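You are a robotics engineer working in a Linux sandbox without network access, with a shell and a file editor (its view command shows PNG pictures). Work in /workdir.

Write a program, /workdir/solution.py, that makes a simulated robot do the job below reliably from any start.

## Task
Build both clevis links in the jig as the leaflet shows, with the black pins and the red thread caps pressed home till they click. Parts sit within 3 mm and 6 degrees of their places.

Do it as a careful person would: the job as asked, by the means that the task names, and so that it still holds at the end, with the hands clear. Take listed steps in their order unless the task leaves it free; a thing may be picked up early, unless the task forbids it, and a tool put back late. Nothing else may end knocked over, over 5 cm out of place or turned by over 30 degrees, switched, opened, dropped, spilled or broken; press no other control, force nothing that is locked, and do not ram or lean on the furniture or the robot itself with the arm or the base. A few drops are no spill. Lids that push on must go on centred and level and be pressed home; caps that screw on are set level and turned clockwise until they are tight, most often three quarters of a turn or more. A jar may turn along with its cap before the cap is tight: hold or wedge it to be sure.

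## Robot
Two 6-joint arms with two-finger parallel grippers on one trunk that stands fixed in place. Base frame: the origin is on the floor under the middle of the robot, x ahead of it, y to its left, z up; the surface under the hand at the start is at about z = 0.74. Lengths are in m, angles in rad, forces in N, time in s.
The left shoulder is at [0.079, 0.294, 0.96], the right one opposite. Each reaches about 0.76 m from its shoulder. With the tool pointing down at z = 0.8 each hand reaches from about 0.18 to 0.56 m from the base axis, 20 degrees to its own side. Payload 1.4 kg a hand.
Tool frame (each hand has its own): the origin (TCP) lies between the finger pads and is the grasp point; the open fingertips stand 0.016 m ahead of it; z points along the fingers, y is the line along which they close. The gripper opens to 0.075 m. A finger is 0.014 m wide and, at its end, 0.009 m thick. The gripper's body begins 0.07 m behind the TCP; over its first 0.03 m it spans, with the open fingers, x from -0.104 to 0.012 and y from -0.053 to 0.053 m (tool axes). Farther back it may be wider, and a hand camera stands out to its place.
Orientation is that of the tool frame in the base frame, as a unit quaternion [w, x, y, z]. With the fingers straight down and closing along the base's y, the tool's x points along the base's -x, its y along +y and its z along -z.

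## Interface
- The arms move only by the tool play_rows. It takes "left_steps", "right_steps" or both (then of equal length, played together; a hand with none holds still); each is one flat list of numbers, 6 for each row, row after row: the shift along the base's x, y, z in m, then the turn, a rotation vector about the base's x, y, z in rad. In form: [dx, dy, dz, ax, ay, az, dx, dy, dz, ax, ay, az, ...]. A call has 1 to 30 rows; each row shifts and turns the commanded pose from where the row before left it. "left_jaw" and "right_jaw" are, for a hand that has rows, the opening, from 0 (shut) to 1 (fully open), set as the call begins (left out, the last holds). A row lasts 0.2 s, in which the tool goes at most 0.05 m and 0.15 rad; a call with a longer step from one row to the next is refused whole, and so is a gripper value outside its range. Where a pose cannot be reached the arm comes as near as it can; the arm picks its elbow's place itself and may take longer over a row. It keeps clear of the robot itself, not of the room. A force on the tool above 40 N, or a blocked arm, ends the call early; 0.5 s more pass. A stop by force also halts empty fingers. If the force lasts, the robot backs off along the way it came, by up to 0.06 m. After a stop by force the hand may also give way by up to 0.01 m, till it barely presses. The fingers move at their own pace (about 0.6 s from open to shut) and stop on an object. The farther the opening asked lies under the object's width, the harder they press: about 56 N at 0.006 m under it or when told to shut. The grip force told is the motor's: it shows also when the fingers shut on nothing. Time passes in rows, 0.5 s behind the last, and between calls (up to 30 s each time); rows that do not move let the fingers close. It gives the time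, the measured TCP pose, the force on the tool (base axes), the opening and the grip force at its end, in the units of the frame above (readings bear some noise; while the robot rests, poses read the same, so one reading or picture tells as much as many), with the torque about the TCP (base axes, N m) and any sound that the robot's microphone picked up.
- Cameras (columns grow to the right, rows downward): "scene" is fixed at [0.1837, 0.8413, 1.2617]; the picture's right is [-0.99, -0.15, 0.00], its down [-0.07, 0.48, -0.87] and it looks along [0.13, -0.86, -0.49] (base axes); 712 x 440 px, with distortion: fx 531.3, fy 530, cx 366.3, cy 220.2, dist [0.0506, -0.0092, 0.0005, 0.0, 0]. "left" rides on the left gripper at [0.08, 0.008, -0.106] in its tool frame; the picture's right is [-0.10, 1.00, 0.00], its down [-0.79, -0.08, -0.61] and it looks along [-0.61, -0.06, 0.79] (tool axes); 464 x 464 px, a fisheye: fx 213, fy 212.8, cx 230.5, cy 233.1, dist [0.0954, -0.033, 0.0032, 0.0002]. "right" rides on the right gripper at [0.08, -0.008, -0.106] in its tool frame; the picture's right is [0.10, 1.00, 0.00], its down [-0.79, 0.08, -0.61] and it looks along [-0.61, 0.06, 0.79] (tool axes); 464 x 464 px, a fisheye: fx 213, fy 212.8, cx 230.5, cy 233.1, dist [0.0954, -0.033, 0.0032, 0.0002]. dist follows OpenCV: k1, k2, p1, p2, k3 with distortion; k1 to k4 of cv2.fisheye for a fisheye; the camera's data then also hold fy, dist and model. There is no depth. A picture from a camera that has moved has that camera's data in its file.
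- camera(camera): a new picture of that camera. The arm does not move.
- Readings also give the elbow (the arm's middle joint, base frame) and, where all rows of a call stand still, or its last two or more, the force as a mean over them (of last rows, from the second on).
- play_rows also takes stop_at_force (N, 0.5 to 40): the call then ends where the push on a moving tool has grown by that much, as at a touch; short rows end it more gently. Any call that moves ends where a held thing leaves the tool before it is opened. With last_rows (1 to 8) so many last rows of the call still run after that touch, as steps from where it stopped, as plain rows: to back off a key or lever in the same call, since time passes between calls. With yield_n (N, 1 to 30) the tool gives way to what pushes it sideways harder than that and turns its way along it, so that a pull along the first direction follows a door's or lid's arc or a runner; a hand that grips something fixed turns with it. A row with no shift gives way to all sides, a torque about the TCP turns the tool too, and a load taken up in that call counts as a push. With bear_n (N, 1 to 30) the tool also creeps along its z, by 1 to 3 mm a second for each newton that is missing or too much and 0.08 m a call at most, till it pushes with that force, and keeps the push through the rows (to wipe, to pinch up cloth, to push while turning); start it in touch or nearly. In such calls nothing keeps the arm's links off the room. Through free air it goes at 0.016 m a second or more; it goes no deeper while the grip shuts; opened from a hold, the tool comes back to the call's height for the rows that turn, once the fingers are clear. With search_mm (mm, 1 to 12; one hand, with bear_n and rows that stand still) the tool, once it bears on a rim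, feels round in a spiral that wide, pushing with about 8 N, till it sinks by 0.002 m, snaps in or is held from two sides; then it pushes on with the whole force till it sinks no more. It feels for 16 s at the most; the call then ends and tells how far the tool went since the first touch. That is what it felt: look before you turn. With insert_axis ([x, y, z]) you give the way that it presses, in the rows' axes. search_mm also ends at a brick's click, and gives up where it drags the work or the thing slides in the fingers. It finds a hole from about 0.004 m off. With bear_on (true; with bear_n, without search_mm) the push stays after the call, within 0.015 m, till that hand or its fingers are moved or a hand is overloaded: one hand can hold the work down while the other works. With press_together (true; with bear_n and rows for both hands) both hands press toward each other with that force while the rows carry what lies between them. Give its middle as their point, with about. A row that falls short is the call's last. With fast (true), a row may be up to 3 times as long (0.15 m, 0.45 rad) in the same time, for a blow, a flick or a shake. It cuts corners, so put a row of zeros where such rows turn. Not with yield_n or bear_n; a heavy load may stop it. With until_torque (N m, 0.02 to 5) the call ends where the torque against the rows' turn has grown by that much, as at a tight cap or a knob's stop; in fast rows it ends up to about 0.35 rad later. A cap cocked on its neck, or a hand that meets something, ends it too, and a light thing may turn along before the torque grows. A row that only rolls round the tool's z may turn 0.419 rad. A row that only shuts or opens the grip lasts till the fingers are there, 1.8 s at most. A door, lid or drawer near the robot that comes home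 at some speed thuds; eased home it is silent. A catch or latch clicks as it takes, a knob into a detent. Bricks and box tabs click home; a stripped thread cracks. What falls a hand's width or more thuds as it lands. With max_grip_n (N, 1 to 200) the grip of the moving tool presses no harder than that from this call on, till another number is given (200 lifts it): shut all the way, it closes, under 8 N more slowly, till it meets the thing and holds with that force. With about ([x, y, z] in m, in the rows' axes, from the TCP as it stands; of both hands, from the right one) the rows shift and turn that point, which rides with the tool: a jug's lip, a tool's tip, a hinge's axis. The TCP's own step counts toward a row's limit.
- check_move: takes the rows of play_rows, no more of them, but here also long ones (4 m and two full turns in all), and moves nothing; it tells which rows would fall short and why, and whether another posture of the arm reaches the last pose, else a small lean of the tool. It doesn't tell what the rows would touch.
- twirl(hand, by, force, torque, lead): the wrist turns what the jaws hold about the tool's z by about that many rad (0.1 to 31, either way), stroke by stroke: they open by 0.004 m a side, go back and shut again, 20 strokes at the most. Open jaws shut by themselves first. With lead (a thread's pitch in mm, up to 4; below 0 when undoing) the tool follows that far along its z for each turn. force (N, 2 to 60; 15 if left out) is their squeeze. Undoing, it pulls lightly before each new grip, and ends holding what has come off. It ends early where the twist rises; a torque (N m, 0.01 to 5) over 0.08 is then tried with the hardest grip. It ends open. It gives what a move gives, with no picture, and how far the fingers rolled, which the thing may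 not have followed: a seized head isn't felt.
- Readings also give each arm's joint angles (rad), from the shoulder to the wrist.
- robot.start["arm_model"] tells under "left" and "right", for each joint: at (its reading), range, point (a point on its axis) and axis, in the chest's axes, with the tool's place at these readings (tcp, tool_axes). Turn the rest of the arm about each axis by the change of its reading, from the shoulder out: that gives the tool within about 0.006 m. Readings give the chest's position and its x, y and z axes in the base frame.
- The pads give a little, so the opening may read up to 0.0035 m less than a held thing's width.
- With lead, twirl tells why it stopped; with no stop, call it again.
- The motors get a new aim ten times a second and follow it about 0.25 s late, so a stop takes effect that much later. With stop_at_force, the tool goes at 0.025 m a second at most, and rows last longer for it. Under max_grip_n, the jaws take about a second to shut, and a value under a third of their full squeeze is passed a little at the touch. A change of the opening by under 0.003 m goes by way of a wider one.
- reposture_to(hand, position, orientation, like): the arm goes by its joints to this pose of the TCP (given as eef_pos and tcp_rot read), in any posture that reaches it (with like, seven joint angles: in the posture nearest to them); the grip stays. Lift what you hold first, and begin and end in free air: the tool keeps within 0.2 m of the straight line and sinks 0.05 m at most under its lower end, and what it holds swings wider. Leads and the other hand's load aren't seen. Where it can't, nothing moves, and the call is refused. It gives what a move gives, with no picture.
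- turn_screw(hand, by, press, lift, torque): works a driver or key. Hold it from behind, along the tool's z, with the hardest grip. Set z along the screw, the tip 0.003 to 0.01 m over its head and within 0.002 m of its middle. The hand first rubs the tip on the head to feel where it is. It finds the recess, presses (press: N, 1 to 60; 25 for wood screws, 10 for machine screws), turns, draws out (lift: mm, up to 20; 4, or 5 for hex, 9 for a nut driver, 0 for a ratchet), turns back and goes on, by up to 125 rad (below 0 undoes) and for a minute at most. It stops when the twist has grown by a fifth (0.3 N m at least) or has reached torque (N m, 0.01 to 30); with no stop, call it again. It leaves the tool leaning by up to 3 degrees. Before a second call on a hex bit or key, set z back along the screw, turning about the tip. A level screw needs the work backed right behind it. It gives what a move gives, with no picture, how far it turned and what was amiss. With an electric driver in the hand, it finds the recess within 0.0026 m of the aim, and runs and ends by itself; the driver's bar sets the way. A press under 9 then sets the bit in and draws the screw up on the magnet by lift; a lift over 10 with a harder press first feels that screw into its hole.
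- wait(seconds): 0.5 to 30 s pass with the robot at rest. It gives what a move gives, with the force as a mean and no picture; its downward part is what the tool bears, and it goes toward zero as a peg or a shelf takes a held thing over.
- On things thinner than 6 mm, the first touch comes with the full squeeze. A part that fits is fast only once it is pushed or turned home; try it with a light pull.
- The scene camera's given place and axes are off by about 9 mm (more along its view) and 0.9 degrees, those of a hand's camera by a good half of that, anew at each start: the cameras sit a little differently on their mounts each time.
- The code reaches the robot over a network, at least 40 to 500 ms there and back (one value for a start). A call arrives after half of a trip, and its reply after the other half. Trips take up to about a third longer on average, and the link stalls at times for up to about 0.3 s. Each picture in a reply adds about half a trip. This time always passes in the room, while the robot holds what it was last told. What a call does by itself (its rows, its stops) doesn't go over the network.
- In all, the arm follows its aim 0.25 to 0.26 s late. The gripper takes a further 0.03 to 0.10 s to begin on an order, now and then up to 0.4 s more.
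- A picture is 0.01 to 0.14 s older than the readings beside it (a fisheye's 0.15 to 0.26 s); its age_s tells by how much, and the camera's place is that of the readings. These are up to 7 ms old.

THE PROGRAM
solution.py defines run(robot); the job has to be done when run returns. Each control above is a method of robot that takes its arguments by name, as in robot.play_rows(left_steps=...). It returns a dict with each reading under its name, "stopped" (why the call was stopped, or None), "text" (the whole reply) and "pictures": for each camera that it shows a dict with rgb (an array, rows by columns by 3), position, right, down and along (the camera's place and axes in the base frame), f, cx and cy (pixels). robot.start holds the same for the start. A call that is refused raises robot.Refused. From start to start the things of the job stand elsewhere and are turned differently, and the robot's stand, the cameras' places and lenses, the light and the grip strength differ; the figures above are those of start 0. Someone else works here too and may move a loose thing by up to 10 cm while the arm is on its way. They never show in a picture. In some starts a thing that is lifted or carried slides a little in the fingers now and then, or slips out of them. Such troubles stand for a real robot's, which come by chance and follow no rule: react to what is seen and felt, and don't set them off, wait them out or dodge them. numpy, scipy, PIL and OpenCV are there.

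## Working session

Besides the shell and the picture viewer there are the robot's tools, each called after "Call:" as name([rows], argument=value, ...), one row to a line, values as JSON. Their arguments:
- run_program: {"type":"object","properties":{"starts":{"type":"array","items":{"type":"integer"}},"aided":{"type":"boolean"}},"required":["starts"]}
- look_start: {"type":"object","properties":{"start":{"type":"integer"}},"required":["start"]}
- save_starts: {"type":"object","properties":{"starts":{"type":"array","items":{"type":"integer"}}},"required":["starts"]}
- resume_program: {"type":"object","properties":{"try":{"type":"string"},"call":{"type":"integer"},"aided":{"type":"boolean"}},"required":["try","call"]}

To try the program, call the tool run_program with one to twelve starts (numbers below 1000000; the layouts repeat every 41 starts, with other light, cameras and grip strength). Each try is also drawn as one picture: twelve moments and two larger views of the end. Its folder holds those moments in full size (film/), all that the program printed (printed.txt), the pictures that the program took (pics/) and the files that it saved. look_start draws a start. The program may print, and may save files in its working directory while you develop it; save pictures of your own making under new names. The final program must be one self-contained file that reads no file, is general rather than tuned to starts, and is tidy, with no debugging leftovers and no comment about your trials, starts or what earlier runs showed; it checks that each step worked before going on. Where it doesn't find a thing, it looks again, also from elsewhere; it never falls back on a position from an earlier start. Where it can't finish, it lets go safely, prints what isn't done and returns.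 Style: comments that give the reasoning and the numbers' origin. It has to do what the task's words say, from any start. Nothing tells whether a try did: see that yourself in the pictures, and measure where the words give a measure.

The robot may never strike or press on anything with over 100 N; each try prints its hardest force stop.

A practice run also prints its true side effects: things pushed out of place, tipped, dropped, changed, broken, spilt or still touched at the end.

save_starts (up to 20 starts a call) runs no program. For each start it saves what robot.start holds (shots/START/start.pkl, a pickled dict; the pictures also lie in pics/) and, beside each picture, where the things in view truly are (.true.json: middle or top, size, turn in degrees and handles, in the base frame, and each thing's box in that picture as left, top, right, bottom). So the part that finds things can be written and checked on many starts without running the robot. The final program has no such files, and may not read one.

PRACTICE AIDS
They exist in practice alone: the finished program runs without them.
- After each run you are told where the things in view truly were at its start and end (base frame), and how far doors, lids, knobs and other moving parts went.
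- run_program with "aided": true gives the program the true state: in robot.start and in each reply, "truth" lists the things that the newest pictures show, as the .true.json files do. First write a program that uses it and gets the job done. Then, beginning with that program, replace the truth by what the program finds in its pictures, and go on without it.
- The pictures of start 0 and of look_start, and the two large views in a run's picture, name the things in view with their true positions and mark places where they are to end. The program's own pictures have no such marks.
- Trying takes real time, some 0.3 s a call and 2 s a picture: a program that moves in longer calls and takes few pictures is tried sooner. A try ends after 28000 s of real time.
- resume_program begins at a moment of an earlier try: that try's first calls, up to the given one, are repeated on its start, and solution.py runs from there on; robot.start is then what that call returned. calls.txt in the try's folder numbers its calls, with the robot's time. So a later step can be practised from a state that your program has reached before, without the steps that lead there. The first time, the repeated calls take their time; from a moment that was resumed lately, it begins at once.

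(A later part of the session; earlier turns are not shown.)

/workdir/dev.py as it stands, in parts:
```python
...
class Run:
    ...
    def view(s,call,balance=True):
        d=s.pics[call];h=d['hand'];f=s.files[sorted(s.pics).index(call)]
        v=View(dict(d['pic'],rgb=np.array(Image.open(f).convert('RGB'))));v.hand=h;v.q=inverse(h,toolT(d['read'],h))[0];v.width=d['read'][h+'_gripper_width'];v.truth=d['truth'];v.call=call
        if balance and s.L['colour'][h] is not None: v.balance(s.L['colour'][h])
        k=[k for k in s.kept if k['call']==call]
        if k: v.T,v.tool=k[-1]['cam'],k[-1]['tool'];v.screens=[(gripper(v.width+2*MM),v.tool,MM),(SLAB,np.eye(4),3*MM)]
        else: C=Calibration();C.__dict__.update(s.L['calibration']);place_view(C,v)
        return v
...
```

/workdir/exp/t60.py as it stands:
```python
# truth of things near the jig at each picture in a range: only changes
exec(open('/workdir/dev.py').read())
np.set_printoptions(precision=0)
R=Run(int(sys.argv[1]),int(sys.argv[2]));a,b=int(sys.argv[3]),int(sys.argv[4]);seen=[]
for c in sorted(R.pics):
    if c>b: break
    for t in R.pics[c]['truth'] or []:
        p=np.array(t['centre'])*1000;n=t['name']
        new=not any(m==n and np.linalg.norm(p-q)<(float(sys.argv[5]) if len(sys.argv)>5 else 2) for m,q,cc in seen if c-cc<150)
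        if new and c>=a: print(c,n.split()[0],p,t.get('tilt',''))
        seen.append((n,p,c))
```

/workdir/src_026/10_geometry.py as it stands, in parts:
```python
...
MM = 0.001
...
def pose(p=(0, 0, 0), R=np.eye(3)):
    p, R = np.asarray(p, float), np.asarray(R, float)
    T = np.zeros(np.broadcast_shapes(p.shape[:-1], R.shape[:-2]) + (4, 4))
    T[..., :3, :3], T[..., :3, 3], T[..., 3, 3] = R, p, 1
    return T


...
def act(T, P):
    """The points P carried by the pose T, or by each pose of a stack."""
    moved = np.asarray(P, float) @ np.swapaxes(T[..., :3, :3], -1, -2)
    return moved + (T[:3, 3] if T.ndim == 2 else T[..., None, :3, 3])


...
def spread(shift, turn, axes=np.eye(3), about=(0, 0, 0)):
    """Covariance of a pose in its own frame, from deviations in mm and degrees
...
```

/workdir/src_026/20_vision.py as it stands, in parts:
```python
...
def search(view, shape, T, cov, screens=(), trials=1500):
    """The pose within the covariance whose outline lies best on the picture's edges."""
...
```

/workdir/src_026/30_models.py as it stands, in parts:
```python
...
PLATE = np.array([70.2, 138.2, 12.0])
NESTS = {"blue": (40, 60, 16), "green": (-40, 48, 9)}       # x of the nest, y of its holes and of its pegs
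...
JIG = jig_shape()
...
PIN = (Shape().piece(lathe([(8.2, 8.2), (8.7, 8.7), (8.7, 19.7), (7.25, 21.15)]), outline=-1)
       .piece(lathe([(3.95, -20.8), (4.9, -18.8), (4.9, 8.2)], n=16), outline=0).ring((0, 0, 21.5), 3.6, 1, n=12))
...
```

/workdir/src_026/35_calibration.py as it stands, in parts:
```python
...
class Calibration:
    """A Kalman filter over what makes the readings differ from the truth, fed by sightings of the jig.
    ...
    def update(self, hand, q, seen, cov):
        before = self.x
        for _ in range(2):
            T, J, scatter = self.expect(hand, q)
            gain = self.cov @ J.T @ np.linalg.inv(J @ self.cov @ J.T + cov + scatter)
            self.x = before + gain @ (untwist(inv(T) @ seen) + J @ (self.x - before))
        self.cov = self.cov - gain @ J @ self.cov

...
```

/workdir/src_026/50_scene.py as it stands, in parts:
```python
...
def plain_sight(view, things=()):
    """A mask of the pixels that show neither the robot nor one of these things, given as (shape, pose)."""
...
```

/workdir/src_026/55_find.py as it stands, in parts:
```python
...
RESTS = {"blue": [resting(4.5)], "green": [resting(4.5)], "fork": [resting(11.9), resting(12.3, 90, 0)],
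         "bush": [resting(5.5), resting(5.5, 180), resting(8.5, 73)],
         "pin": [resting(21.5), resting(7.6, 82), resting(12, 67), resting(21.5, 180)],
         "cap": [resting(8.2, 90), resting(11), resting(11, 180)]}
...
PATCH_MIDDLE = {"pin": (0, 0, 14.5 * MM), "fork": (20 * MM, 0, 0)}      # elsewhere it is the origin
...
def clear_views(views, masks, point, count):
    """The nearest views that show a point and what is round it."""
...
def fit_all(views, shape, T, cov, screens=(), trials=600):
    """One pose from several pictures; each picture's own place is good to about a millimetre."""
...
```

View /workdir/v/a.png

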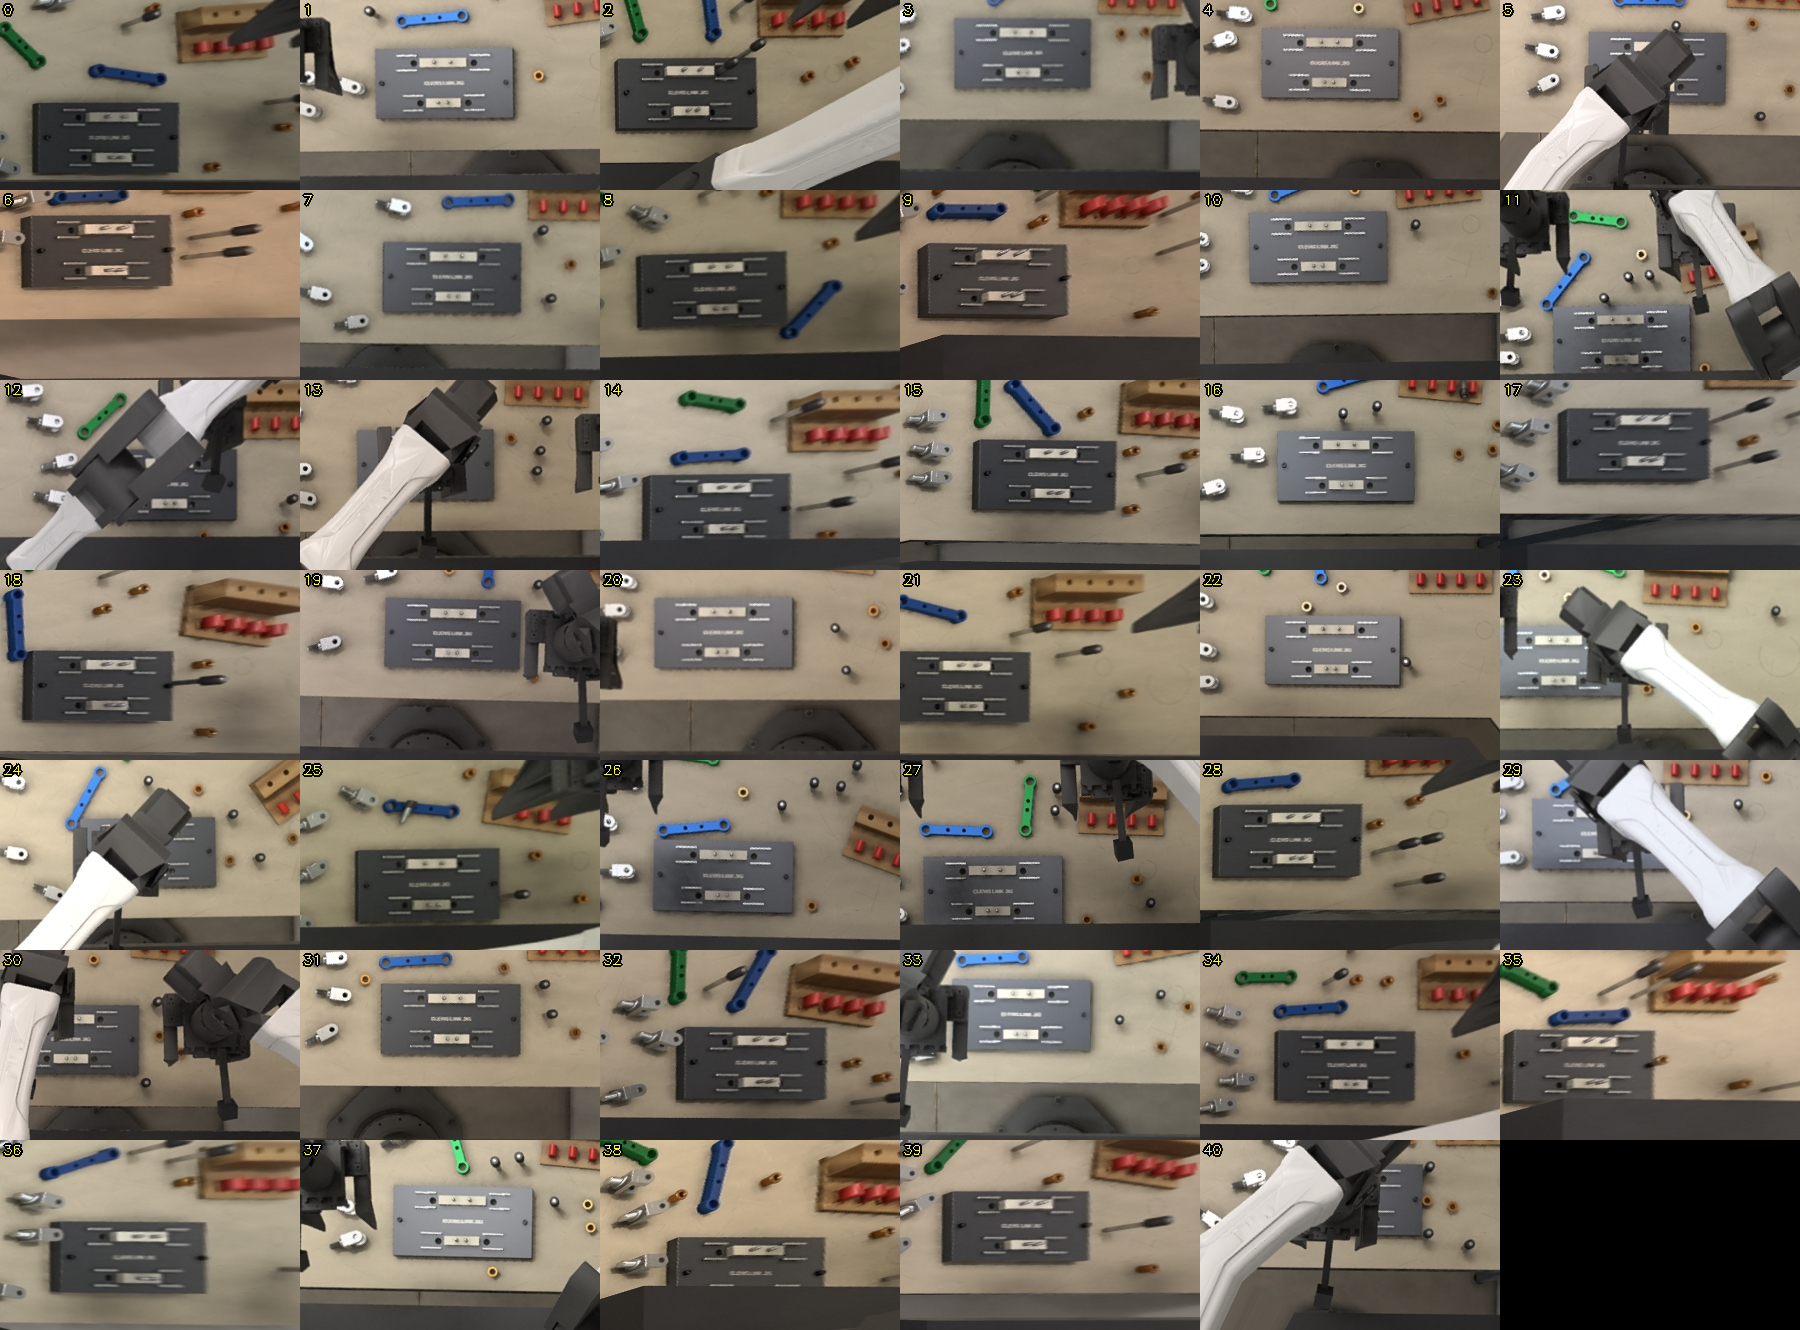

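```bash
cd /workdir && export OMP_NUM_THREADS=1 && cat src/10_geometry.py | sed -n 1,110p && cat > exp/t73.py <<'E'
exec(open('/workdir/dev.py').read())
for n,st in [(26,125),(26,124),(26,134),(26,135),(26,143),(26,150),(25,82),(25,58),(25,107),(25,47)]:
    R=Run(n,st);first=R.L['snap'][0]['call'];V=[R.view(c) for c in sorted(R.pics) if c<=first]
    jig=Calibration();jig.__dict__.update(R.L['calibration']);jig=jig.jig();masks=[plain_sight(v) for v in V];out=[]
    for x,hole,_ in NESTS.values():
        for end in (1,-1):
            T=jig@pose((x*MM,end*hole*MM,-PLATE[2]*MM))@RESTS['pin'][0]
            near=clear_views(V,masks,act(T,PATCH_MIDDLE['pin']),3)
            f=fit_all(near,PIN,T,spread((1,1,.5),(3,3,0),about=(0,0,-.015)),[(JIG,jig,0)])
            out.append('%d m%.2f s%.2f'%(len(near),f.match,f.support))
            if f.match>.6: print(f.T[:3,3],f.T[:3,2])
    print(st,out,flush=True)
E
python3 exp/t73.py; python3 exp/t60.py 26 125 280 340
```

```text
"""Builds both clevis links in the jig, in the leaflet's order: bars, bushes, forks, lock pins, thread caps.

The arms' readings are off by several millimetres and degrees, and the fits are finer than that. So the program
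goes by the hand cameras, into whose pictures it fits solid models of the jig and the parts:

1. Each hand looks over the table. The jig, seen from many postures, calibrates the arms, and the loose parts
   are found by their colours and outlines.
2. For each part a planner picks the hand and the grip, with a put-down in between if no one grip serves.
3. Before it is gripped, the part is looked at twice more, since it may have been moved.
4. Over the seat, the held part and the seat are measured in the same picture, so the arm's errors cancel.
5. The part is let in softly and pushed home. Pins and caps count as home when they have clicked, the others
   when a picture shows them there. A part that is lost or stuck goes back to step 2.

Poses are 4 x 4 matrices in the base frame, in metres, unless a comment says otherwise.
"""

import re
from contextlib import suppress
from itertools import product

import cv2
import numpy as np
from scipy.optimize import linear_sum_assignment
from scipy.spatial import ConvexHull
from scipy.spatial.transform import Rotation

MM = 0.001
DEG = np.pi / 180
TABLE = 0.74
UP = np.array([0.0, 0.0, 1.0])
HANDS = ("left", "right")


# ---------------------------------------------------------------- geometry

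def unit(v):
    v = np.asarray(v, float)
    return v / (np.linalg.norm(v, axis=-1, keepdims=True) + 1e-12)


def rot(axis, angle):
    """Turn about x, y or z (0, 1, 2); angle may be an array."""
    angle = np.asarray(angle, float)
    R = np.zeros(angle.shape + (3, 3))
    i, j = (axis + 1) % 3, (axis + 2) % 3
    R[..., axis, axis] = 1
    R[..., i, i] = R[..., j, j] = np.cos(angle)
    R[..., j, i] = np.sin(angle)
    R[..., i, j] = -np.sin(angle)
    return R


def pose(p=(0, 0, 0), R=np.eye(3)):
    p, R = np.asarray(p, float), np.asarray(R, float)
    T = np.zeros(np.broadcast_shapes(p.shape[:-1], R.shape[:-2]) + (4, 4))
    T[..., :3, :3], T[..., :3, 3], T[..., 3, 3] = R, p, 1
    return T


def inv(T):
    R = np.swapaxes(T[..., :3, :3], -1, -2)
    return pose(-(R @ T[..., :3, 3:])[..., 0], R)


def act(T, P):
    """The points P carried by the pose T, or by each pose of a stack."""
    moved = np.asarray(P, float) @ np.swapaxes(T[..., :3, :3], -1, -2)
    return moved + (T[:3, 3] if T.ndim == 2 else T[..., None, :3, 3])


def twist(x):
    return pose(x[:3], Rotation.from_rotvec(x[3:6]).as_matrix())


def untwist(T):
    return np.r_[T[:3, 3], Rotation.from_matrix(T[:3, :3]).as_rotvec()]


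def step_between(A, B):
    """Shift and turn from pose A to pose B, in the base's axes."""
    return np.r_[B[:3, 3] - A[:3, 3], Rotation.from_matrix(B[:3, :3] @ A[:3, :3].T).as_rotvec()]


def stepped(T, step):
    return pose(T[:3, 3] + step[:3], Rotation.from_rotvec(step[3:]).as_matrix() @ T[:3, :3])


def raised(T, height):
    return pose((0, 0, height)) @ T


def heading(v):
    return np.arctan2(v[..., 1], v[..., 0])


def wrap(angle):
    return (angle + np.pi) % (2 * np.pi) - np.pi


def spread(shift, turn, axes=np.eye(3), about=(0, 0, 0)):
    """Covariance of a pose in its own frame, from deviations in mm and degrees
    along the given axes (columns), the turns being about the given point."""
    B = np.zeros((6, 6))
    B[:3, :3] = axes * np.multiply(shift, MM)
    B[3:, 3:] = axes * np.multiply(turn, DEG)
    B[:3, 3:] = np.cross(about, B[3:, 3:].T).T
    return B @ B.T


def grid(xs, ys, z):
[0.39 0.04 0.76] [0.01 0.01 1.  ]
125 ['3 m0.44 s0.34', '3 m0.94 s0.68', '3 m0.27 s0.26', '3 m0.42 s0.32']
124 ['3 m0.29 s0.31', '3 m0.42 s0.41', '3 m0.26 s0.29', '3 m0.45 s0.32']
134 ['3 m0.30 s0.28', '3 m0.36 s0.31', '3 m0.29 s0.13', '3 m0.37 s0.25']
135 ['3 m0.40 s0.35', '3 m0.41 s0.32', '3 m0.33 s0.39', '3 m0.22 s0.22']
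143 ['3 m0.45 s0.34', '3 m0.30 s0.18', '3 m0.39 s0.21', '3 m0.45 s0.31']
150 ['3 m0.28 s0.23', '3 m0.44 s0.36', '3 m0.42 s0.29', '3 m0.39 s0.25']
82 ['3 m0.32 s0.25', '3 m0.45 s0.34', '3 m0.33 s0.22', '3 m0.24 s0.21']
58 ['3 m0.42 s0.31', '3 m0.38 s0.21', '3 m0.31 s0.20', '3 m0.43 s0.32']
107 ['3 m0.30 s0.30', '3 m0.30 s0.31', '3 m0.36 s0.23', '3 m0.34 s0.37']
47 ['3 m0.44 s0.35', '3 m0.30 s0.20', '3 m0.35 s0.22', '3 m0.45 s0.43']
281 green [304.  99. 777.] 1
289 green [305. 100. 763.] 0
304 bronze [ 378. -147.  760.] 1
306 bronze [304. 126. 791.] 3
309 bronze [303. 127. 778.] 3
312 bronze [302. 149. 787.] 3
314 bronze [303. 150. 785.] 2
316 bronze [303. 152. 786.] 2
318 bronze [303. 149. 783.] 1
324 bronze [298. 153. 773.] 0
336 bronze [248. 174. 745.] 0
336 green [281. 107. 759.] 17
```

```bash
cd /workdir && W=200 ./lg 26 125 312 372 | cut -c1-190; grep -h "base m" runs/025_*/log.txt runs/026_*/log.txt | awk '{m=substr($4,2); l=substr($5,2); k=$NF; if (l>80) {n[k]++; b=int(m*10); h[k" "b]++}} END {for (x in h) print x, h[x]}' | sort | tr '\n' ';'
```

```text
 312  696 line_up [-0.95 2.18 6.05] [-1.35 1.65 -0.2 ]
 314  700 line_up [0.66 1.66 3.36] [-0.22 0.98 -0.25]
 316  704 line_up [1.91 1.39 4.38] [-0.05 0.77 0.26]
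 318  708 line_up [-0.94 1.65 0.95] [-0. 0.36 0.29]
 319  711 advance [0. 0. 1.4] [2.75 2.51 3.11] []
 320  713 press 2 [-3.25 1.3 1.79 0.13 0.4 0.04] []
 324  717 SEATED m0.30 s0.20 l81 [ 0.2 0.91 -3.2 -0.43 -0.02 -0. ] [0.5 0.4]
 324  717 PUSH left -120/0/0 9.40
 333  739 press 6 [-4.87 3.34 4.07 0.62 0.42 0.26] []
 334  740 felt 5.31
 336  742 SEATED m0.11 s0.08 l114 [ 0.27 0.35 0.55 -0.22 0.09 -0.02] [0.19 0.14]
 336  742 PUSH left -120/0/0 9.40
 345  762 press 6 [-2.86 2.64 -1.63 -0.11 0.36 0.02] []
 346  764 felt 0.49
 348  766 SEATED m0.09 s0.08 l115 [ 0.22 -0.62 -0.19 0.46 0.06 0.01] [0. 0.17]
 350  772 SEATED m0.20 s0.12 l123 [ 0.2 0.59 -1.07 -0.14 0.11 0.02] [0. 0.32]
 352  776 SEATED m0.21 s0.15 l82 [-0.07 0.23 -2.7 -0.06 -0.17 0.01] [0.36 0.26]
 354  782 SEATED m0.14 s0.07 l122 [ 0.16 -0.14 -1.54 0.11 -0.08 -0.02] [0.2 0.11]
 356  786 spot bush [247.03 174.26 748. ] c0.87 m1.00 s0.85 False
 356  786 spot pin [201.03 156.26 775. ] c0.59 m0.24 s0.21 False
 356  786 spot pin [203.03 72.26 775. ] c0.56 m0.39 s0.30 False
 356  786 spot pin [251.03 116.26 775. ] c0.40 m0.38 s0.24 False
 356  786 spot pin [201.03 52.26 750. ] c0.55 m0.40 s0.30 False
 356  786 spot pin [199.03 158.26 750. ] c0.55 m0.34 s0.32 False
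 356  786 spot pin [249.03 84.26 750. ] c0.51 m0.30 s0.23 False
 356  786 spot pin [259.03 106.26 750. ] c0.41 m0.41 s0.24 False
 356  786 spot pin [201.03 106.26 750. ] c0.35 m0.36 s0.32 False
 356  786 spot cap [365.03 122.26 752. ] c0.38 m0.06 s0.05 False
 356  786 search bush [0.3 0.15 0.76] left ['bush', 'bush', 'bush', 'fork', 'fork', 'fork', 'pin', 'pin', 'pin', 'cap', 'cap', 'cap', 'cap', 'blue', 'bush']
 356  786 MOVE ('bush', 'green', -1) right cost 0.3 w20 [ 0.41 -0.24 0.75] 70/0/0  direct
 357  804 lookout 75/0/-10 parallax 44 steep 17
 359  808 rack m0.92 l369 [-1.08 -2.17 0.41 0.34 -0.04 0.12]
 359  808 first [-0.66 -0.67 0. 0. -0.01 -0. ] True
blue 10 2;blue 6 5;blue 7 17;blue 9 2;fork 7 1;green 10 2;green 4 1;green 8 1;green 9 2;
```

```bash
cd /workdir && cat lg; W=200 ./lg 26 125 255 324 'spot|zzz' | cut -c1-170 | grep -v "settle\|rack\|lookout" | head -70;  grep -h " base m" runs/025_*/log.txt runs/026_*/log.txt | head -3
```

```text
#!/bin/bash
# lg run start [from to] [pattern to drop]
awk -v a=${3:-0} -v b=${4:-99999} '$1>=a && $1<=b' /workdir/runs/$(printf %03d $1)_start$2/log.txt | grep -v -E "TEXT \['stops so far: [^']*'\]" | grep -v -E "${5:- (held|jig|base|settle|carry|hover|width) }" | cut -c1-${W:-150}
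 262  596 search green [0.46 0.35 0.75] left ['bush', 'bush', 'bush', 'bush', 'fork', 'fork', 'fork', 'pin', 'pin', 'pin', 'cap', 'cap', 'cap', 'cap', 'blue', 'green']
 262  596 MOVE ('green', 'green', 0) left cost 0.0 w18 [0.46 0.35 0.74] -60/-1/0  direct
 264  603 first [ 0.08 -0.81 -0.01 0.77 0.39 -0.22] True
 267  609 hover [-0.05 0.03 -0.33 0.34 0.23 -0.02] m1.00 s0.82 l547
 267  609 hover [ 0.2 -0.61 -0.7 -1.02 -0.24 0.27] m0.95 s0.76 l635
 271  618 width 17.10 17.50 [-0.05 0. 2.35 0. -0.01 -0. ]
 273  619 held [ 0.6 -0.2 -0.66 0.84 -0.78 0.33] m0.83 s0.72 l496
 275  624 jig m0.90 l1347 [ 0.59 -0.54 0.45 -0.07 -0.17 0.02] [0.07 0.14 0.25]
 275  624 held [ 0.03 -0.01 0.02 0.17 0.37 -0.08] m0.78 s0.67 l497
 277  628 jig m0.90 l1306 [ 0.6 0.25 0.66 -0.13 -0.11 0.12] [0.07 0.14 0.24]
 277  628 held [-0.04 -0.06 -0. -0.04 -0.14 0.05] m0.78 s0.68 l496
 277  628 line_up [-1.95 4.66 3.51] [-0.23 0.34 -0.01]
 279  632 jig m0.90 l1247 [ 0.01 -0.26 0.49 0.01 0.01 0.11] [0.07 0.15 0.24]
 279  632 held [ 0.11 0.25 -0.36 -0.1 0.23 -0.12] m0.79 s0.67 l501
 279  632 line_up [-0.15 0.24 2.59] [ 0.26 -0.09 0.04]
 281  636 jig m0.90 l1251 [ 0.56 0.04 0.61 -0.01 -0.07 0.16] [0.07 0.14 0.23]
 281  636 held [-0.02 -0.23 0.26 0.29 0.05 0.2 ] m0.80 s0.68 l497
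 281  636 line_up [-1.21 1.14 0.65] [-0.15 0.44 -0.28]
 283  639 jig m0.91 l1257 [ 0.25 0.15 0.4 0.02 -0.03 0.11] [0.07 0.15 0.23]
 283  639 held [ 0.09 0.19 -0.1 -0.35 0.25 -0.11] m0.79 s0.66 l456
 283  639 line_up [-1. -0.1 1.04] [ 0.18 -0.36 0.2 ]
 284  642 advance [0. 0. 1.3] [-0.35 0.58 1.59] []
 285  644 press 2 [-0.63 -0.13 -0.21 -0.25 -0.13 0.04] []
 289  649 jig m0.91 l1274 [0.23 0.24 0.57 0. 0. 0.09] [0.06 0.14 0.25]
 289  649 SEATED m0.89 s0.70 l588 [-0.17 0.54 0.08 -0.84 0.39 0.02] [1.6 1.59]
 289  649 HOME ('green', 'green', 0)
 289  649 MOVE ('bush', 'green', 1) left cost 0.3 w20 [ 0.38 -0.15 0.75] -170/0/-10  direct
 291  654 first [-0.02 1.07 0. -0.2 -0.35 0. ] True
 294  661 hover [-0.08 0.13 0.22 -0.15 -0.31 -0. ] m0.84 s0.74 l169
 294  661 hover [ 0.29 0.5 -0.15 -0.12 -0.31 0. ] m0.85 s0.69 l120
 302  678 width 19.00 20.00 [ 0.23 -0. -0.67 0. -0.16 0. ]
 304  680 held [-0.28 -0.21 -0.57 0.24 -0.7 0.07] m0.76 s0.54 l137
 306  685 jig m0.87 l1111 [0.27 0.82 0.08 0.01 0.06 0.28] [0.09 0.16 0.3 ]
 306  685 held [-0.15 -0.14 -0.13 0.02 0.41 0.04] m0.88 s0.65 l135
 306  685 base m0.88 l283 [-0.05 0.4 -0.02 -0.02 0.11 0.17] green
 309  690 jig m0.91 l1083 [-0.37 -0.32 0.45 -0.04 -0.09 -0.08] [0.09 0.16 0.27]
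 309  690 held [-0.06 0.15 -0.01 -0.25 0.14 -0.06] m0.89 s0.65 l137
 309  690 base m0.77 l282 [-0.18 0.26 0.01 -0.01 0.05 0.3 ] green
 309  690 GAUGE gap 2.1 tips 5.5 dip 0.90 [-2.21 -0.33 1.71]
 312  696 jig m0.92 l964 [ 0.41 0.4 0.22 0.11 -0.11 0.1 ] [0.11 0.19 0.31]
 312  696 held [ 0.08 -0.15 -0.09 0.19 -0.38 0.07] m0.87 s0.65 l133
 312  696 base m0.62 l178 [-0.17 0.35 0.04 -0.01 0.03 0.28] green
 312  696 line_up [-0.95 2.18 6.05] [-1.35 1.65 -0.2 ]
 314  700 jig m0.90 l942 [0.37 0.23 0.3 0.09 0.07 0.18] [0.11 0.19 0.31]
 314  700 held [-0.06 0.05 0.11 -0.02 0.01 0.01] m0.86 s0.64 l133
 314  700 base m0.57 l158 [-0.21 0.24 0.04 -0.01 0.01 0.68] green
 314  700 line_up [0.66 1.66 3.36] [-0.22 0.98 -0.25]
 316  704 jig m0.90 l924 [-0.26 -0.42 0.11 0.09 -0.06 0.03] [0.11 0.19 0.31]
 316  704 held [ 0.12 -0.02 0.01 0.11 -0.11 -0.03] m0.92 s0.66 l133
 316  704 base m0.53 l148 [-0.2 0.18 0.02 -0.01 0.01 0.72] green
 316  704 line_up [1.91 1.39 4.38] [-0.05 0.77 0.26]
 318  708 jig m0.92 l944 [-0.12 -0.23 0.48 0.03 0.05 0. ] [0.11 0.19 0.3 ]
 318  708 held [-0.16 0.05 0.01 -0.07 -0.01 0.01] m0.87 s0.65 l133
 318  708 base m0.54 l162 [-0.11 0.12 0.01 -0.01 0.03 0.43] green
 318  708 line_up [-0.94 1.65 0.95] [-0. 0.36 0.29]
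 319  711 advance [0. 0. 1.4] [2.75 2.51 3.11] []
 320  713 press 2 [-3.25 1.3 1.79 0.13 0.4 0.04] []
 324  717 jig m0.91 l854 [ 0.33 0.54 0.45 0.02 -0.02 0.22] [0.13 0.19 0.35]
 324  717 base m0.84 l164 [-0.24 0.42 0.03 -0.01 -0.01 0.51] green
 324  717 SEATED m0.30 s0.20 l81 [ 0.2 0.91 -3.2 -0.43 -0.02 -0. ] [0.5 0.4]
 324  717 PUSH left -120/0/0 9.40
  87  157 base m0.68 l419 [-0.31 0.1 0.06 0.01 0.14 -0.19] green
  90  159 base m0.68 l432 [-0.4 0.03 0.1 0.03 0.17 -0.15] green
  93  164 base m0.69 l386 [-0.45 -0.07 0.18 -0.03 0.11 0.01] green
```

```bash
cd /workdir && cat > exp/t74.py <<'E'
import glob,re,numpy as np,collections
H=collections.defaultdict(list);A=[]
for f in sorted(glob.glob('runs/02[2-6]_*/log.txt')):
    cur=None;L=open(f).read().split('\n')
    for i,l in enumerate(L):
        if ' MOVE (' in l: cur=l.split("'")[1]
        m=re.search(r'^ *(\d+) +\d+ base m([\d.]+) l(\d+) .* (\w+)$',l)
        if m and int(m[3])>80: H[cur,m[4]].append((float(m[2]),int(m[3]),f.split('/')[1],m[1]))
        m=re.search(r'^ *(\d+) +\d+ advance \[(.*?)\] \[(.*?)\]',l)
        if m and cur in('bush','blue','green'):
            at=np.array(m[3].split(),float);aim=np.array(m[2].split(),float)
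            if aim[2]<3:
                nxt=[x for x in L[i+1:i+12] if 'SEATED' in x or 'BLOCKED' in x]
                A.append((cur,at,aim,f.split('/')[1],m[1],nxt[0][10:70] if nxt else ''))
for k,v in H.items():
    m=np.array([x[0] for x in v]);print(k,len(m),np.histogram(m,np.arange(0,1.11,.1))[0])
    print('    ',collections.Counter(x[2] for x in v if x[0]<.4))
print(len(A))
for c,at,aim,f,call,n in A:
    m=re.search(r'm([\d.]+) s([\d.]+)',n)
    if 'BLOCKED' not in n and (np.linalg.norm(at[:2])>2.2 or not m or float(m[1])+float(m[2])<1.22 or at[2]>4.5): print(c,at,aim,f,call,n)
E
python3 exp/t74.py
```

```text
('bush', 'green') 438 [ 33   3   0   0   5  19  84 197  62  35   0]
     Counter({'026_start125': 36})
('bush', 'blue') 418 [  0   2   0   0   4  18  98 242  40  14   0]
     Counter({'025_start92': 1, '026_start136': 1})
('pin', 'green') 253 [  0   0   0   0   0   5 149  48  11  32   8]
     Counter()
('pin', 'fork') 536 [  0   0   1   0   0  11 113 251 138  22   0]
     Counter({'025_start62': 1})
('pin', 'blue') 226 [  1   0   0   0   0  11 150  38  10   7   9]
     Counter({'025_start62': 1})
('cap', 'fork') 133 [ 0  0  0  0  0  6 52 58 16  1  0]
     Counter()
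216
bush [ 2.61 -1.69  5.75] [0.  0.  1.4] 022_start41 154 SEATED m0.89 s0.72 l113 [ 0.31 -0.15 1.22 -0.11 0.29 0. ] [1
bush [ 0.41 -0.84  5.12] [0.  0.  1.4] 022_start41 224 SEATED m0.94 s0.74 l112 [ 0.05 0.25 2.03 -0.17 0.15 0.01] [1
bush [-0.67 -0.26  5.7 ] [0.  0.  1.4] 022_start45 142 SEATED m0.83 s0.69 l119 [-0.26 -0.14 0.62 0.25 -0.17 0.04] [
bush [ 0.66 -0.07  5.32] [0.  0.  1.4] 022_start45 223 SEATED m0.87 s0.78 l117 [ 0.02 0.16 0.12 -0.73 0.16 -0. ] [1
bush [-0.38 -0.19  5.24] [0.  0.  1.4] 022_start46 139 SEATED m0.98 s0.80 l117 [-0.04 -0. 0.63 -0.44 -0.06 -0. ] [1
green [-0.39  0.41  3.12] [0.  0.  1.3] 022_start51 84 SEATED m0.64 s0.39 l369 [-0.04 -0.27 0.02 -1.07 -0.03 0.15] 
bush [-0.54  0.44  4.77] [0.  0.  1.4] 022_start51 191 SEATED m0.89 s0.77 l119 [-0.1 -0. -0.45 -1.1 0.27 0.02] [1.6
bush [ 0.93 -1.09  6.08] [0.  0.  1.4] 022_start53 168 SEATED m0.92 s0.83 l116 [-0.03 0.11 -0.69 -0.32 -0.02 -0.01]
bush [ 0.74 -0.32  6.18] [0.  0.  1.4] 022_start55 251 SEATED m0.92 s0.78 l112 [ 0.3 -0.25 0.63 0.41 0.21 -0.01] [1
bush [-0.26 -0.04  4.71] [0.  0.  1.4] 022_start59 189 SEATED m0.92 s0.85 l112 [-0.41 0.11 -0.59 -0.56 -0.25 -0.01]
bush [ 0.14 -0.06  4.96] [0.  0.  1.4] 022_start60 147 SEATED m0.85 s0.79 l120 [ 0.33 0.07 -0.33 -0.32 0.28 -0.03] 
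bush [-0.17 -0.09  5.06] [0.  0.  1.4] 022_start60 181 SEATED m0.89 s0.76 l119 [ 0.2 -0.34 0.14 0.05 0.42 -0.01] [1
bush [ 1.52 -0.89  4.85] [0.  0.  1.4] 022_start60 226 SEATED m0.87 s0.78 l120 [ 0.05 -0.08 -0.09 0.51 0.15 -0.01] 
bush [ 0.33 -0.77  4.71] [0.  0.  1.4] 022_start66 120 SEATED m0.97 s0.68 l119 [-0.12 -0.2 1.18 0.11 0.05 0.02] [1.
bush [ 1.11 -0.43  2.31] [0.  0.  1.4] 022_start66 180 SEATED m0.00 s0.00 l0 [ 0. 0. 0. -0. 0. -0.] [0. 0.]
bush [ 1.3  -0.14  3.22] [0.  0.  1.4] 022_start66 259 SEATED m0.00 s0.00 l0 [ 0. 0. 0. -0. 0. 0.] [0. 0.]
bush [ 0.25 -0.89  4.98] [0.  0.  1.4] 022_start79 216 SEATED m0.89 s0.78 l119 [ 0.16 -0.17 0.27 -0.51 0.29 -0.03] 
bush [-0.81 -0.38  4.97] [0.  0.  1.4] 025_start100 189 SEATED m0.92 s0.82 l116 [-0.16 0.11 -1.32 -0.54 0.03 -0. ] [
bush [1.18 1.27 5.88] [0.  0.  1.4] 025_start107 172 SEATED m0.91 s0.71 l128 [-0.12 -0.02 0.06 0.39 -0.03 0.07] [
bush [ 1.74 -0.08  6.06] [0.  0.  1.4] 025_start107 247 SEATED m0.98 s0.80 l129 [ 0.13 -0.15 0.71 0. 0.39 0. ] [1.78
bush [-0.76 -0.47  4.8 ] [0.  0.  1.4] 025_start120 196 SEATED m0.92 s0.76 l119 [ 0.41 -0.12 0.16 -0.9 0.17 -0.01] [
bush [0.36 1.25 5.07] [0.  0.  1.4] 025_start120 225 SEATED m0.90 s0.79 l119 [ 0.13 -0.04 0.06 0.68 0.29 0.04] [1
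bush [0.08 0.1  4.85] [0.  0.  1.4] 025_start47 107 SEATED m0.86 s0.76 l120 [-0.25 0.19 0.37 0.04 -0.57 0.02] [1
bush [0.96 0.08 6.02] [0.  0.  1.4] 025_start47 163 SEATED m0.83 s0.70 l119 [ 0.17 -0.22 0.93 0.45 0.41 0.04] [1
bush [ 1.39 -1.09  6.21] [0.  0.  1.4] 025_start47 198 SEATED m0.69 s0.60 l139 [-0.02 -0.12 5.83 0.58 -0.74 0.01] [
bush [-0.29  0.64  5.76] [0.  0.  1.4] 025_start47 258 SEATED m0.88 s0.66 l75 [ 0.09 -1.1 -2.36 0.11 0.2 0.01] [0. 
bush [0.72 0.04 4.7 ] [0.  0.  1.4] 025_start58 136 SEATED m0.85 s0.82 l110 [ 0.1 -0.09 0.4 -0.19 -0.25 0. ] [1.
bush [0.13 0.61 4.9 ] [0.  0.  1.4] 025_start62 108 SEATED m0.87 s0.67 l126 [ 0.03 0.06 0.38 0.24 0.35 -0. ] [1.
bush [-0.29 -0.35  4.87] [0.  0.  1.4] 025_start62 141 SEATED m0.92 s0.70 l115 [ 0.11 -0.17 0.41 0.15 -0.23 0.02] [
bush [-0.3  -0.19  4.64] [0.  0.  1.4] 025_start67 107 SEATED m0.91 s0.72 l117 [-0.01 -0.01 0.49 0.17 0.63 -0.01] [
bush [ 0.8  -0.6   5.87] [0.  0.  1.4] 025_start67 215 SEATED m0.95 s0.88 l120 [ 0.05 0.07 0.85 0.06 0.51 -0.01] [1
bush [-0.58  0.12  5.08] [0.  0.  1.4] 025_start73 133 SEATED m1.00 s0.78 l121 [-0.37 -0.1 0.41 0.17 -0.32 0.03] [1
bush [ 0.24 -0.05  5.12] [0.  0.  1.4] 025_start76 124 SEATED m0.89 s0.73 l120 [ 0.05 0.17 0.45 -0.15 0.48 0. ] [1.
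bush [-0.06  0.13  5.26] [0.  0.  1.4] 025_start76 156 SEATED m0.89 s0.83 l118 [ 0.26 0.02 -1.06 -0.06 0.27 -0. ] [
bush [-0.02 -0.03  5.29] [0.  0.  1.4] 025_start76 190 SEATED m0.89 s0.79 l117 [ 0.42 -0.17 0.14 -0.39 0.28 -0.02] 
bush [0.27 0.23 4.57] [0.  0.  1.4] 025_start82 106 SEATED m0.92 s0.73 l117 [ 0.04 0.21 1.03 -0.25 0.03 0.01] [1
bush [ 2.98 -1.16  5.  ] [0.  0.  1.4] 025_start82 151 SEATED m0.87 s0.77 l117 [ 0.31 -0.26 -0.01 0.89 0.39 -0.03] 
bush [-0.56  0.19  4.65] [0.  0.  1.4] 025_start82 221 SEATED m0.94 s0.73 l117 [-0.27 0.23 -1.39 0.15 -0.08 0.04] [
bush [0.06 0.44 4.72] [0.  0.  1.4] 025_start92 180 SEATED m1.00 s0.79 l114 [-0.08 0.06 0.95 0.53 -0.13 -0.01] [
green [-0.27  0.28  5.26] [0.  0.  1.3] 026_start124 81 SEATED m0.99 s0.76 l465 [0.69 0.02 0.03 0.5 0.25 0.04] [1.76
bush [ 0.3  -0.37  4.94] [0.  0.  1.4] 026_start124 113 SEATED m0.94 s0.69 l133 [ 0.77 -0.29 0.89 0.28 0.51 0.01] [1
bush [0.48 0.73 4.76] [0.  0.  1.4] 026_start124 235 SEATED m0.91 s0.81 l131 [ 0.1 -0.14 0.78 0.07 0.81 0.04] [1.
bush [2.75 2.51 3.11] [0.  0.  1.4] 026_start125 319 SEATED m0.30 s0.20 l81 [ 0.2 0.91 -3.2 -0.43 -0.02 -0. ] [0.
bush [0.51 0.1  5.02] [0.  0.  1.4] 026_start126 110 SEATED m0.89 s0.72 l114 [-0.07 0.02 0.66 0.27 -0.03 -0.03] [
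bush [0.54 0.61 5.3 ] [0.  0.  1.4] 026_start126 170 SEATED m0.87 s0.76 l112 [-0.03 0.14 0.28 -0.73 0.36 0.01] [1
bush [-0.8   0.16  4.87] [0.  0.  1.4] 026_start126 220 SEATED m0.89 s0.75 l128 [-0.07 0.02 0.39 -0.05 0.4 -0.02] [1
bush [-0.34  0.38  5.13] [0.  0.  1.4] 026_start131 185 SEATED m0.92 s0.74 l116 [ 1.03 0.19 0.77 -0.48 0.82 -0. ] [1
bush [0.51 0.45 4.96] [0.  0.  1.4] 026_start131 213 SEATED m0.94 s0.84 l110 [-0.11 0.02 1.31 -0.57 -0.1 -0. ] [1
bush [ 2.05 -0.79  5.91] [0.  0.  1.4] 026_start132 149 SEATED m0.90 s0.74 l125 [ 0.26 -0.06 -0.06 0.27 0.54 0.04] [
bush [ 0.16 -2.39  4.72] [0.  0.  1.4] 026_start132 175 SEATED m0.89 s0.75 l125 [-0.24 -1.54 -1.71 1.08 0.78 -0.01] 
bush [-0.34  0.72  4.53] [0.  0.  1.4] 026_start132 208 SEATED m0.87 s0.75 l127 [ 0.19 0.06 0.13 -0.04 0.53 -0.05] [
bush [ 0.1  -0.08  5.45] [0.  0.  1.4] 026_start134 107 SEATED m0.90 s0.76 l112 [ 0.05 -0.02 -0.36 0.13 0.11 0.03] [
bush [ 0.89 -1.52  5.1 ] [0.  0.  1.4] 026_start134 203 SEATED m0.90 s0.76 l114 [-0.14 0.17 0.28 -0.37 -0.23 -0.02] 
bush [ 0.5  -0.26  4.78] [0.  0.  1.4] 026_start135 160 SEATED m0.90 s0.73 l126 [-0.1 0.1 0.8 0.24 0.12 0. ] [1.62 1
bush [ 0.36 -0.46  5.89] [0.  0.  1.4] 026_start139 134 SEATED m0.88 s0.77 l117 [ 0.13 0.06 0.25 -0.4 0.21 0.01] [1.
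bush [-0.07 -0.21  5.54] [0.  0.  1.4] 026_start139 161 SEATED m0.98 s0.80 l118 [ 0.08 -0.08 -0.2 -0.11 0.72 0.02] [
bush [ 1.82 -0.16  5.01] [0.  0.  1.4] 026_start143 347 SEATED m0.95 s0.82 l115 [-0.08 0.25 -0.33 0.66 0.23 0.04] [1
green [1.11 0.3  6.15] [0.  0.  1.3] 026_start150 80 SEATED m0.87 s0.77 l767 [ 3.31 -0.98 7.21 -8.51 1.32 -1.66] 
green [ 0.18 -2.21  5.63] [0.  0.  1.3] 026_start150 153 SEATED m0.90 s0.71 l349 [ 0.05 0.23 -0.41 0.35 -0.39 -0.27] 
bush [ 0.06 -0.02  4.62] [0.  0.  1.4] 026_start150 184 SEATED m0.92 s0.75 l111 [ 0.05 0.02 0.17 0.16 0.22 -0.02] [1
bush [ 0.33 -1.34  4.89] [0.  0.  1.4] 026_start157 165 SEATED m0.89 s0.78 l116 [ 0.06 0.21 0.4 -1. 0.53 -0. ] [1.67
bush [0.38 0.97 5.11] [0.  0.  1.4] 026_start157 196 SEATED m0.85 s0.77 l117 [-0.16 -0.07 -0.2 1.59 -0.14 0.02] [
```

```bash
cd /workdir && for r in 025_start92 026_start136 025_start62; do grep -n -B3 -A4 -E "base m0\.[0-3]" runs/$r/log.txt | grep -v " l[0-9][0-9]\? " | cut -c1-160 | head -14; echo; done; W=190 ./lg 26 143 40 200 'zzz' | grep -E "MOVE|TROUBLE|held|SLID|width|REPLAN" | head -50
```

```text
443- 334  676 held [2.38 0.02 1.61 0.09 0.52 0.01] m0.85 s0.69 l106
444- 336  678 jig m0.52 l1019 [-5.54 -0.97 -0.25 -0.42 -0.4 -0.48] [0.1 0.26 0.37]
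445- 336  678 held [ 0.04 -0.01 0.11 -0.07 -0.12 -0.03] m0.82 s0.77 l106
446: 336  678 base m0.12 l277 [-0.05 0.5 0. -0. -0. 7.84] blue
447- 339  681 jig m0.96 l865 [ 0.42 1.76 -0.32 -0.03 -0.25 0.14] [0.06 0.14 0.31]
448- 339  681 held [-0.14 -0.08 -0.1 0.14 -0.08 0.12] m0.86 s0.79 l106
449- 339  681 base m0.88 l213 [-0.15 0.05 -0.06 -0.05 0.06 -1.28] blue
450- 339  681 GAUGE gap 1.6 tips 9.6 dip 0.97 [-0.82 1.5 0.47]
--
825- 691 1338 held [ 0.08 -0.03 0.51 0.15 0.02 0.12] m0.82 s0.75 l90
826- 693 1344 jig m0.81 l578 [ 2.71 2.05 0.09 0.17 -0.01 -0.02] [0.12 0.17 0.46]
827- 693 1344 held [ 0.01 -0.03 -0.08 -0. -0.08 -0.01] m1.00 s0.75 l90
829- 693 1344 base m0.83 l104 [-1.81 -0.14 -0.03 0. 0.04 0.28] fork
830- 696 1347 jig m0.81 l578 [ 3.03 2.02 -0.26 -0.05 0.09 -0.05] [0.11 0.17 0.43]

198- 175  339 held [ 0.94 -0.1 0.32 0.04 -0.62 0.01] m0.85 s0.55 l111
199- 177  342 jig m0.60 l808 [-3.67 4.19 0.86 1.05 0.62 0.12] [0.2 0.34 0.41]
200- 177  342 held [ 0.05 -0.06 0.16 0.06 0.26 0.04] m0.90 s0.60 l109
201: 177  342 base m0.16 l617 [-0.04 0.47 0.06 -0.02 -0.02 2.33] blue
202- 180  345 jig m0.99 l827 [-0.4 -0.11 0.13 -0.1 0.09 0.01] [0.15 0.17 0.28]
203- 180  345 held [-0.02 0.12 -0.05 -0.01 -0.19 -0.01] m1.00 s0.74 l109
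204- 180  345 base m0.75 l683 [-0.07 -0.27 0.02 0.13 -0.01 0.29] blue
205- 180  345 GAUGE gap -1.0 tips 3.2 dip 0.93 [-1.25 1.36 -1.79]
--
614- 558 1021 SLID? [-5.69 0.09 -3.32 -0.23 -4.26 0.29] m0.05>0.73 s0.07>0.46
615- 560 1026 jig m0.96 l266 [-0.84 0.58 0.12 0.13 0.1 0.1 ] [0.26 0.43 0.51]
616- 560 1026 held [ 0.09 0.04 0.08 -0.03 0. 0.06] m1.00 s0.69 l36
618- 563 1029 jig m0.92 l256 [-0.81 0.6 -0.3 0.07 0.01 0.16] [0.27 0.45 0.53]
619- 563 1029 held [-0.06 -0.08 -0.07 0.08 -0.05 0.16] m0.94 s0.64 l38

609- 513  985 held [-1.77 0.96 -0.64 -2.09 -0.49 1.1 ] m0.93 s0.62 l146
610- 515  989 jig m0.35 l525 [ 3.31 -3.96 4.8 -0.5 0.61 0.87] [0.26 0.46 0.44]
611- 515  989 held [-0.02 0.03 0.05 -0.16 0.06 0.16] m1.00 s0.73 l146
612: 515  989 base m0.08 l510 [ 0.01 0.35 -0.14 -0.03 0.01 0.4 ] blue
613: 515  989 base m0.21 l363 [-0.51 0.05 -0.01 0.04 0.01 -0.84] fork
614- 518  992 jig m0.82 l422 [ 0.29 0.3 -1.05 0.22 -0.16 0.13] [0.18 0.18 0.27]
615- 518  992 held [ 0.2 -0.01 -0.11 0.03 0.39 -0.03] m0.96 s0.67 l146
616- 518  992 base m0.71 l551 [-0.09 -0.14 0.05 -0.13 0.01 -0.83] blue
617- 518  992 base m0.68 l370 [-1.47 0.63 0.08 -0.13 -0.14 -0.87] fork
--
652- 552 1045 jig m0.87 l282 [ 0.14 -0.54 -0.07 0.24 0.15 -0.02] [0.27 0.42 0.51]
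653- 552 1045 held [ 0.05 -0.01 0.05 0. -0.02 -0.01] m0.94 s0.67 l51
655- 552 1045 GAUGE gap 0.0 tips 5.8 dip 0.68 [-0.02 1.22 0.32]
656- 555 1050 jig m0.89 l287 [-0.67 -0.08 -0.17 0.17 0.17 0.04] [0.23 0.41 0.47]

  40   96 width 16.40 17.50 [ 0.78 -0. 1.18 0. 0.29 -0. ]
  42   98 held [-0.35 -0.09 -0.11 0.36 -0.69 0.33] m0.96 s0.80 l443
  44  104 held [ 0.32 -0.36 -0.36 0.92 0.94 0.27] m0.96 s0.80 l526
  46  108 held [ 0.02 -0.03 0.08 -0.2 0.11 0.06] m0.98 s0.81 l527
  48  112 held [-0.13 0.43 -0.22 -0.99 -0.34 -0.33] m0.99 s0.81 l525
  50  115 held [ 0.03 -0.02 0.04 0.34 0.06 0.01] m0.99 s0.81 l451
  56  124 MOVE ('pin', 'blue', 1) right cost 6.8 w17 [ 0.65 -0.04 0.76] 3/0/35  via [0.54 0. 0.75]
  70  165 width 16.60 17.40 [ 2.01 -0. 0.71 0. 0.63 0. ]
  72  167 held [-0.74 0.27 0.2 -0.24 1.07 -0.16] m0.91 s0.64 l114
  74  170 held [-0.02 -0.03 0.06 0.01 0.06 0.01] m0.92 s0.76 l114
  79  178 MOVE ('green', 'green', 0) left cost 3.9 w25 [0.63 0.01 0.74] -64/0/45  direct
  89  203 width 24.50 25.20 [ 2.03 -0. 0.5 0. 0.06 -0. ]
  91  204 held [-0.52 0.06 -0.11 0.01 0.39 -0.14] m0.45 s0.37 l203
  91  204 SLID? [-4.38 5.19 2.29 -4.46 -1.24 -5.56] m0.45>0.46 s0.37>0.38
  91  204 TROUBLE the green does not lie in the fingers as it should
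 100  219 MOVE ('green', 'green', 0) left cost 5.0 w25 [0.65 0.01 0.74] -55/7/39  direct
 109  250 width 23.20 25.20 [ 1.5 -0. 0.54 0. 0.37 -0. ]
 111  252 held [-0.03 0.03 0.48 -0.27 0.94 0.26] m0.40 s0.38 l222
 111  252 SLID? [ 0.75 0.19 2.51 -0.96 2.84 0.45] m0.40>0.43 s0.38>0.38
 111  252 TROUBLE the green does not lie in the fingers as it should
 113  255 TEXT ['stopped in row 5 (left hand): the held thing left the tool; the commanded pose is now the measured one']
 113  255 TROUBLE again the left arm was stopped: stopped in row 5 (left hand): the held thing left the tool; the commanded pose is now the measured one
 118  262 MOVE ('green', 'green', 0) right cost 5.0 w25 [0.67 0.02 0.74] 46/0/44  direct
 121  286 REPLAN
 121  286 MOVE ('green', 'green', 0) right cost 6.7 w25 [0.67 0.02 0.74] 47/-8/39  direct
 132  324 width 0.00 25.20 [ 1.25 0. 1.1 -0. -0.05 -0. ]
 132  324 TROUBLE the fingers did not get the green
 137  334 NO MOVE green [('green', 'green', 0)] [array([[ 0.15, -0.99, -0.01, 0.7 ], [ 0.99, 0.15, 0. , 0.01], [ 0. , -0.01, 1. , 0.74]])]
 186  644 NO MOVE green [('green', 'green', 0)] [array([[ 0.15, -0.99, -0. , 0.7 ], [ 0.99, 0.15, 0. , 0.01], [-0. , -0. , 1. , 0.74]])]
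```

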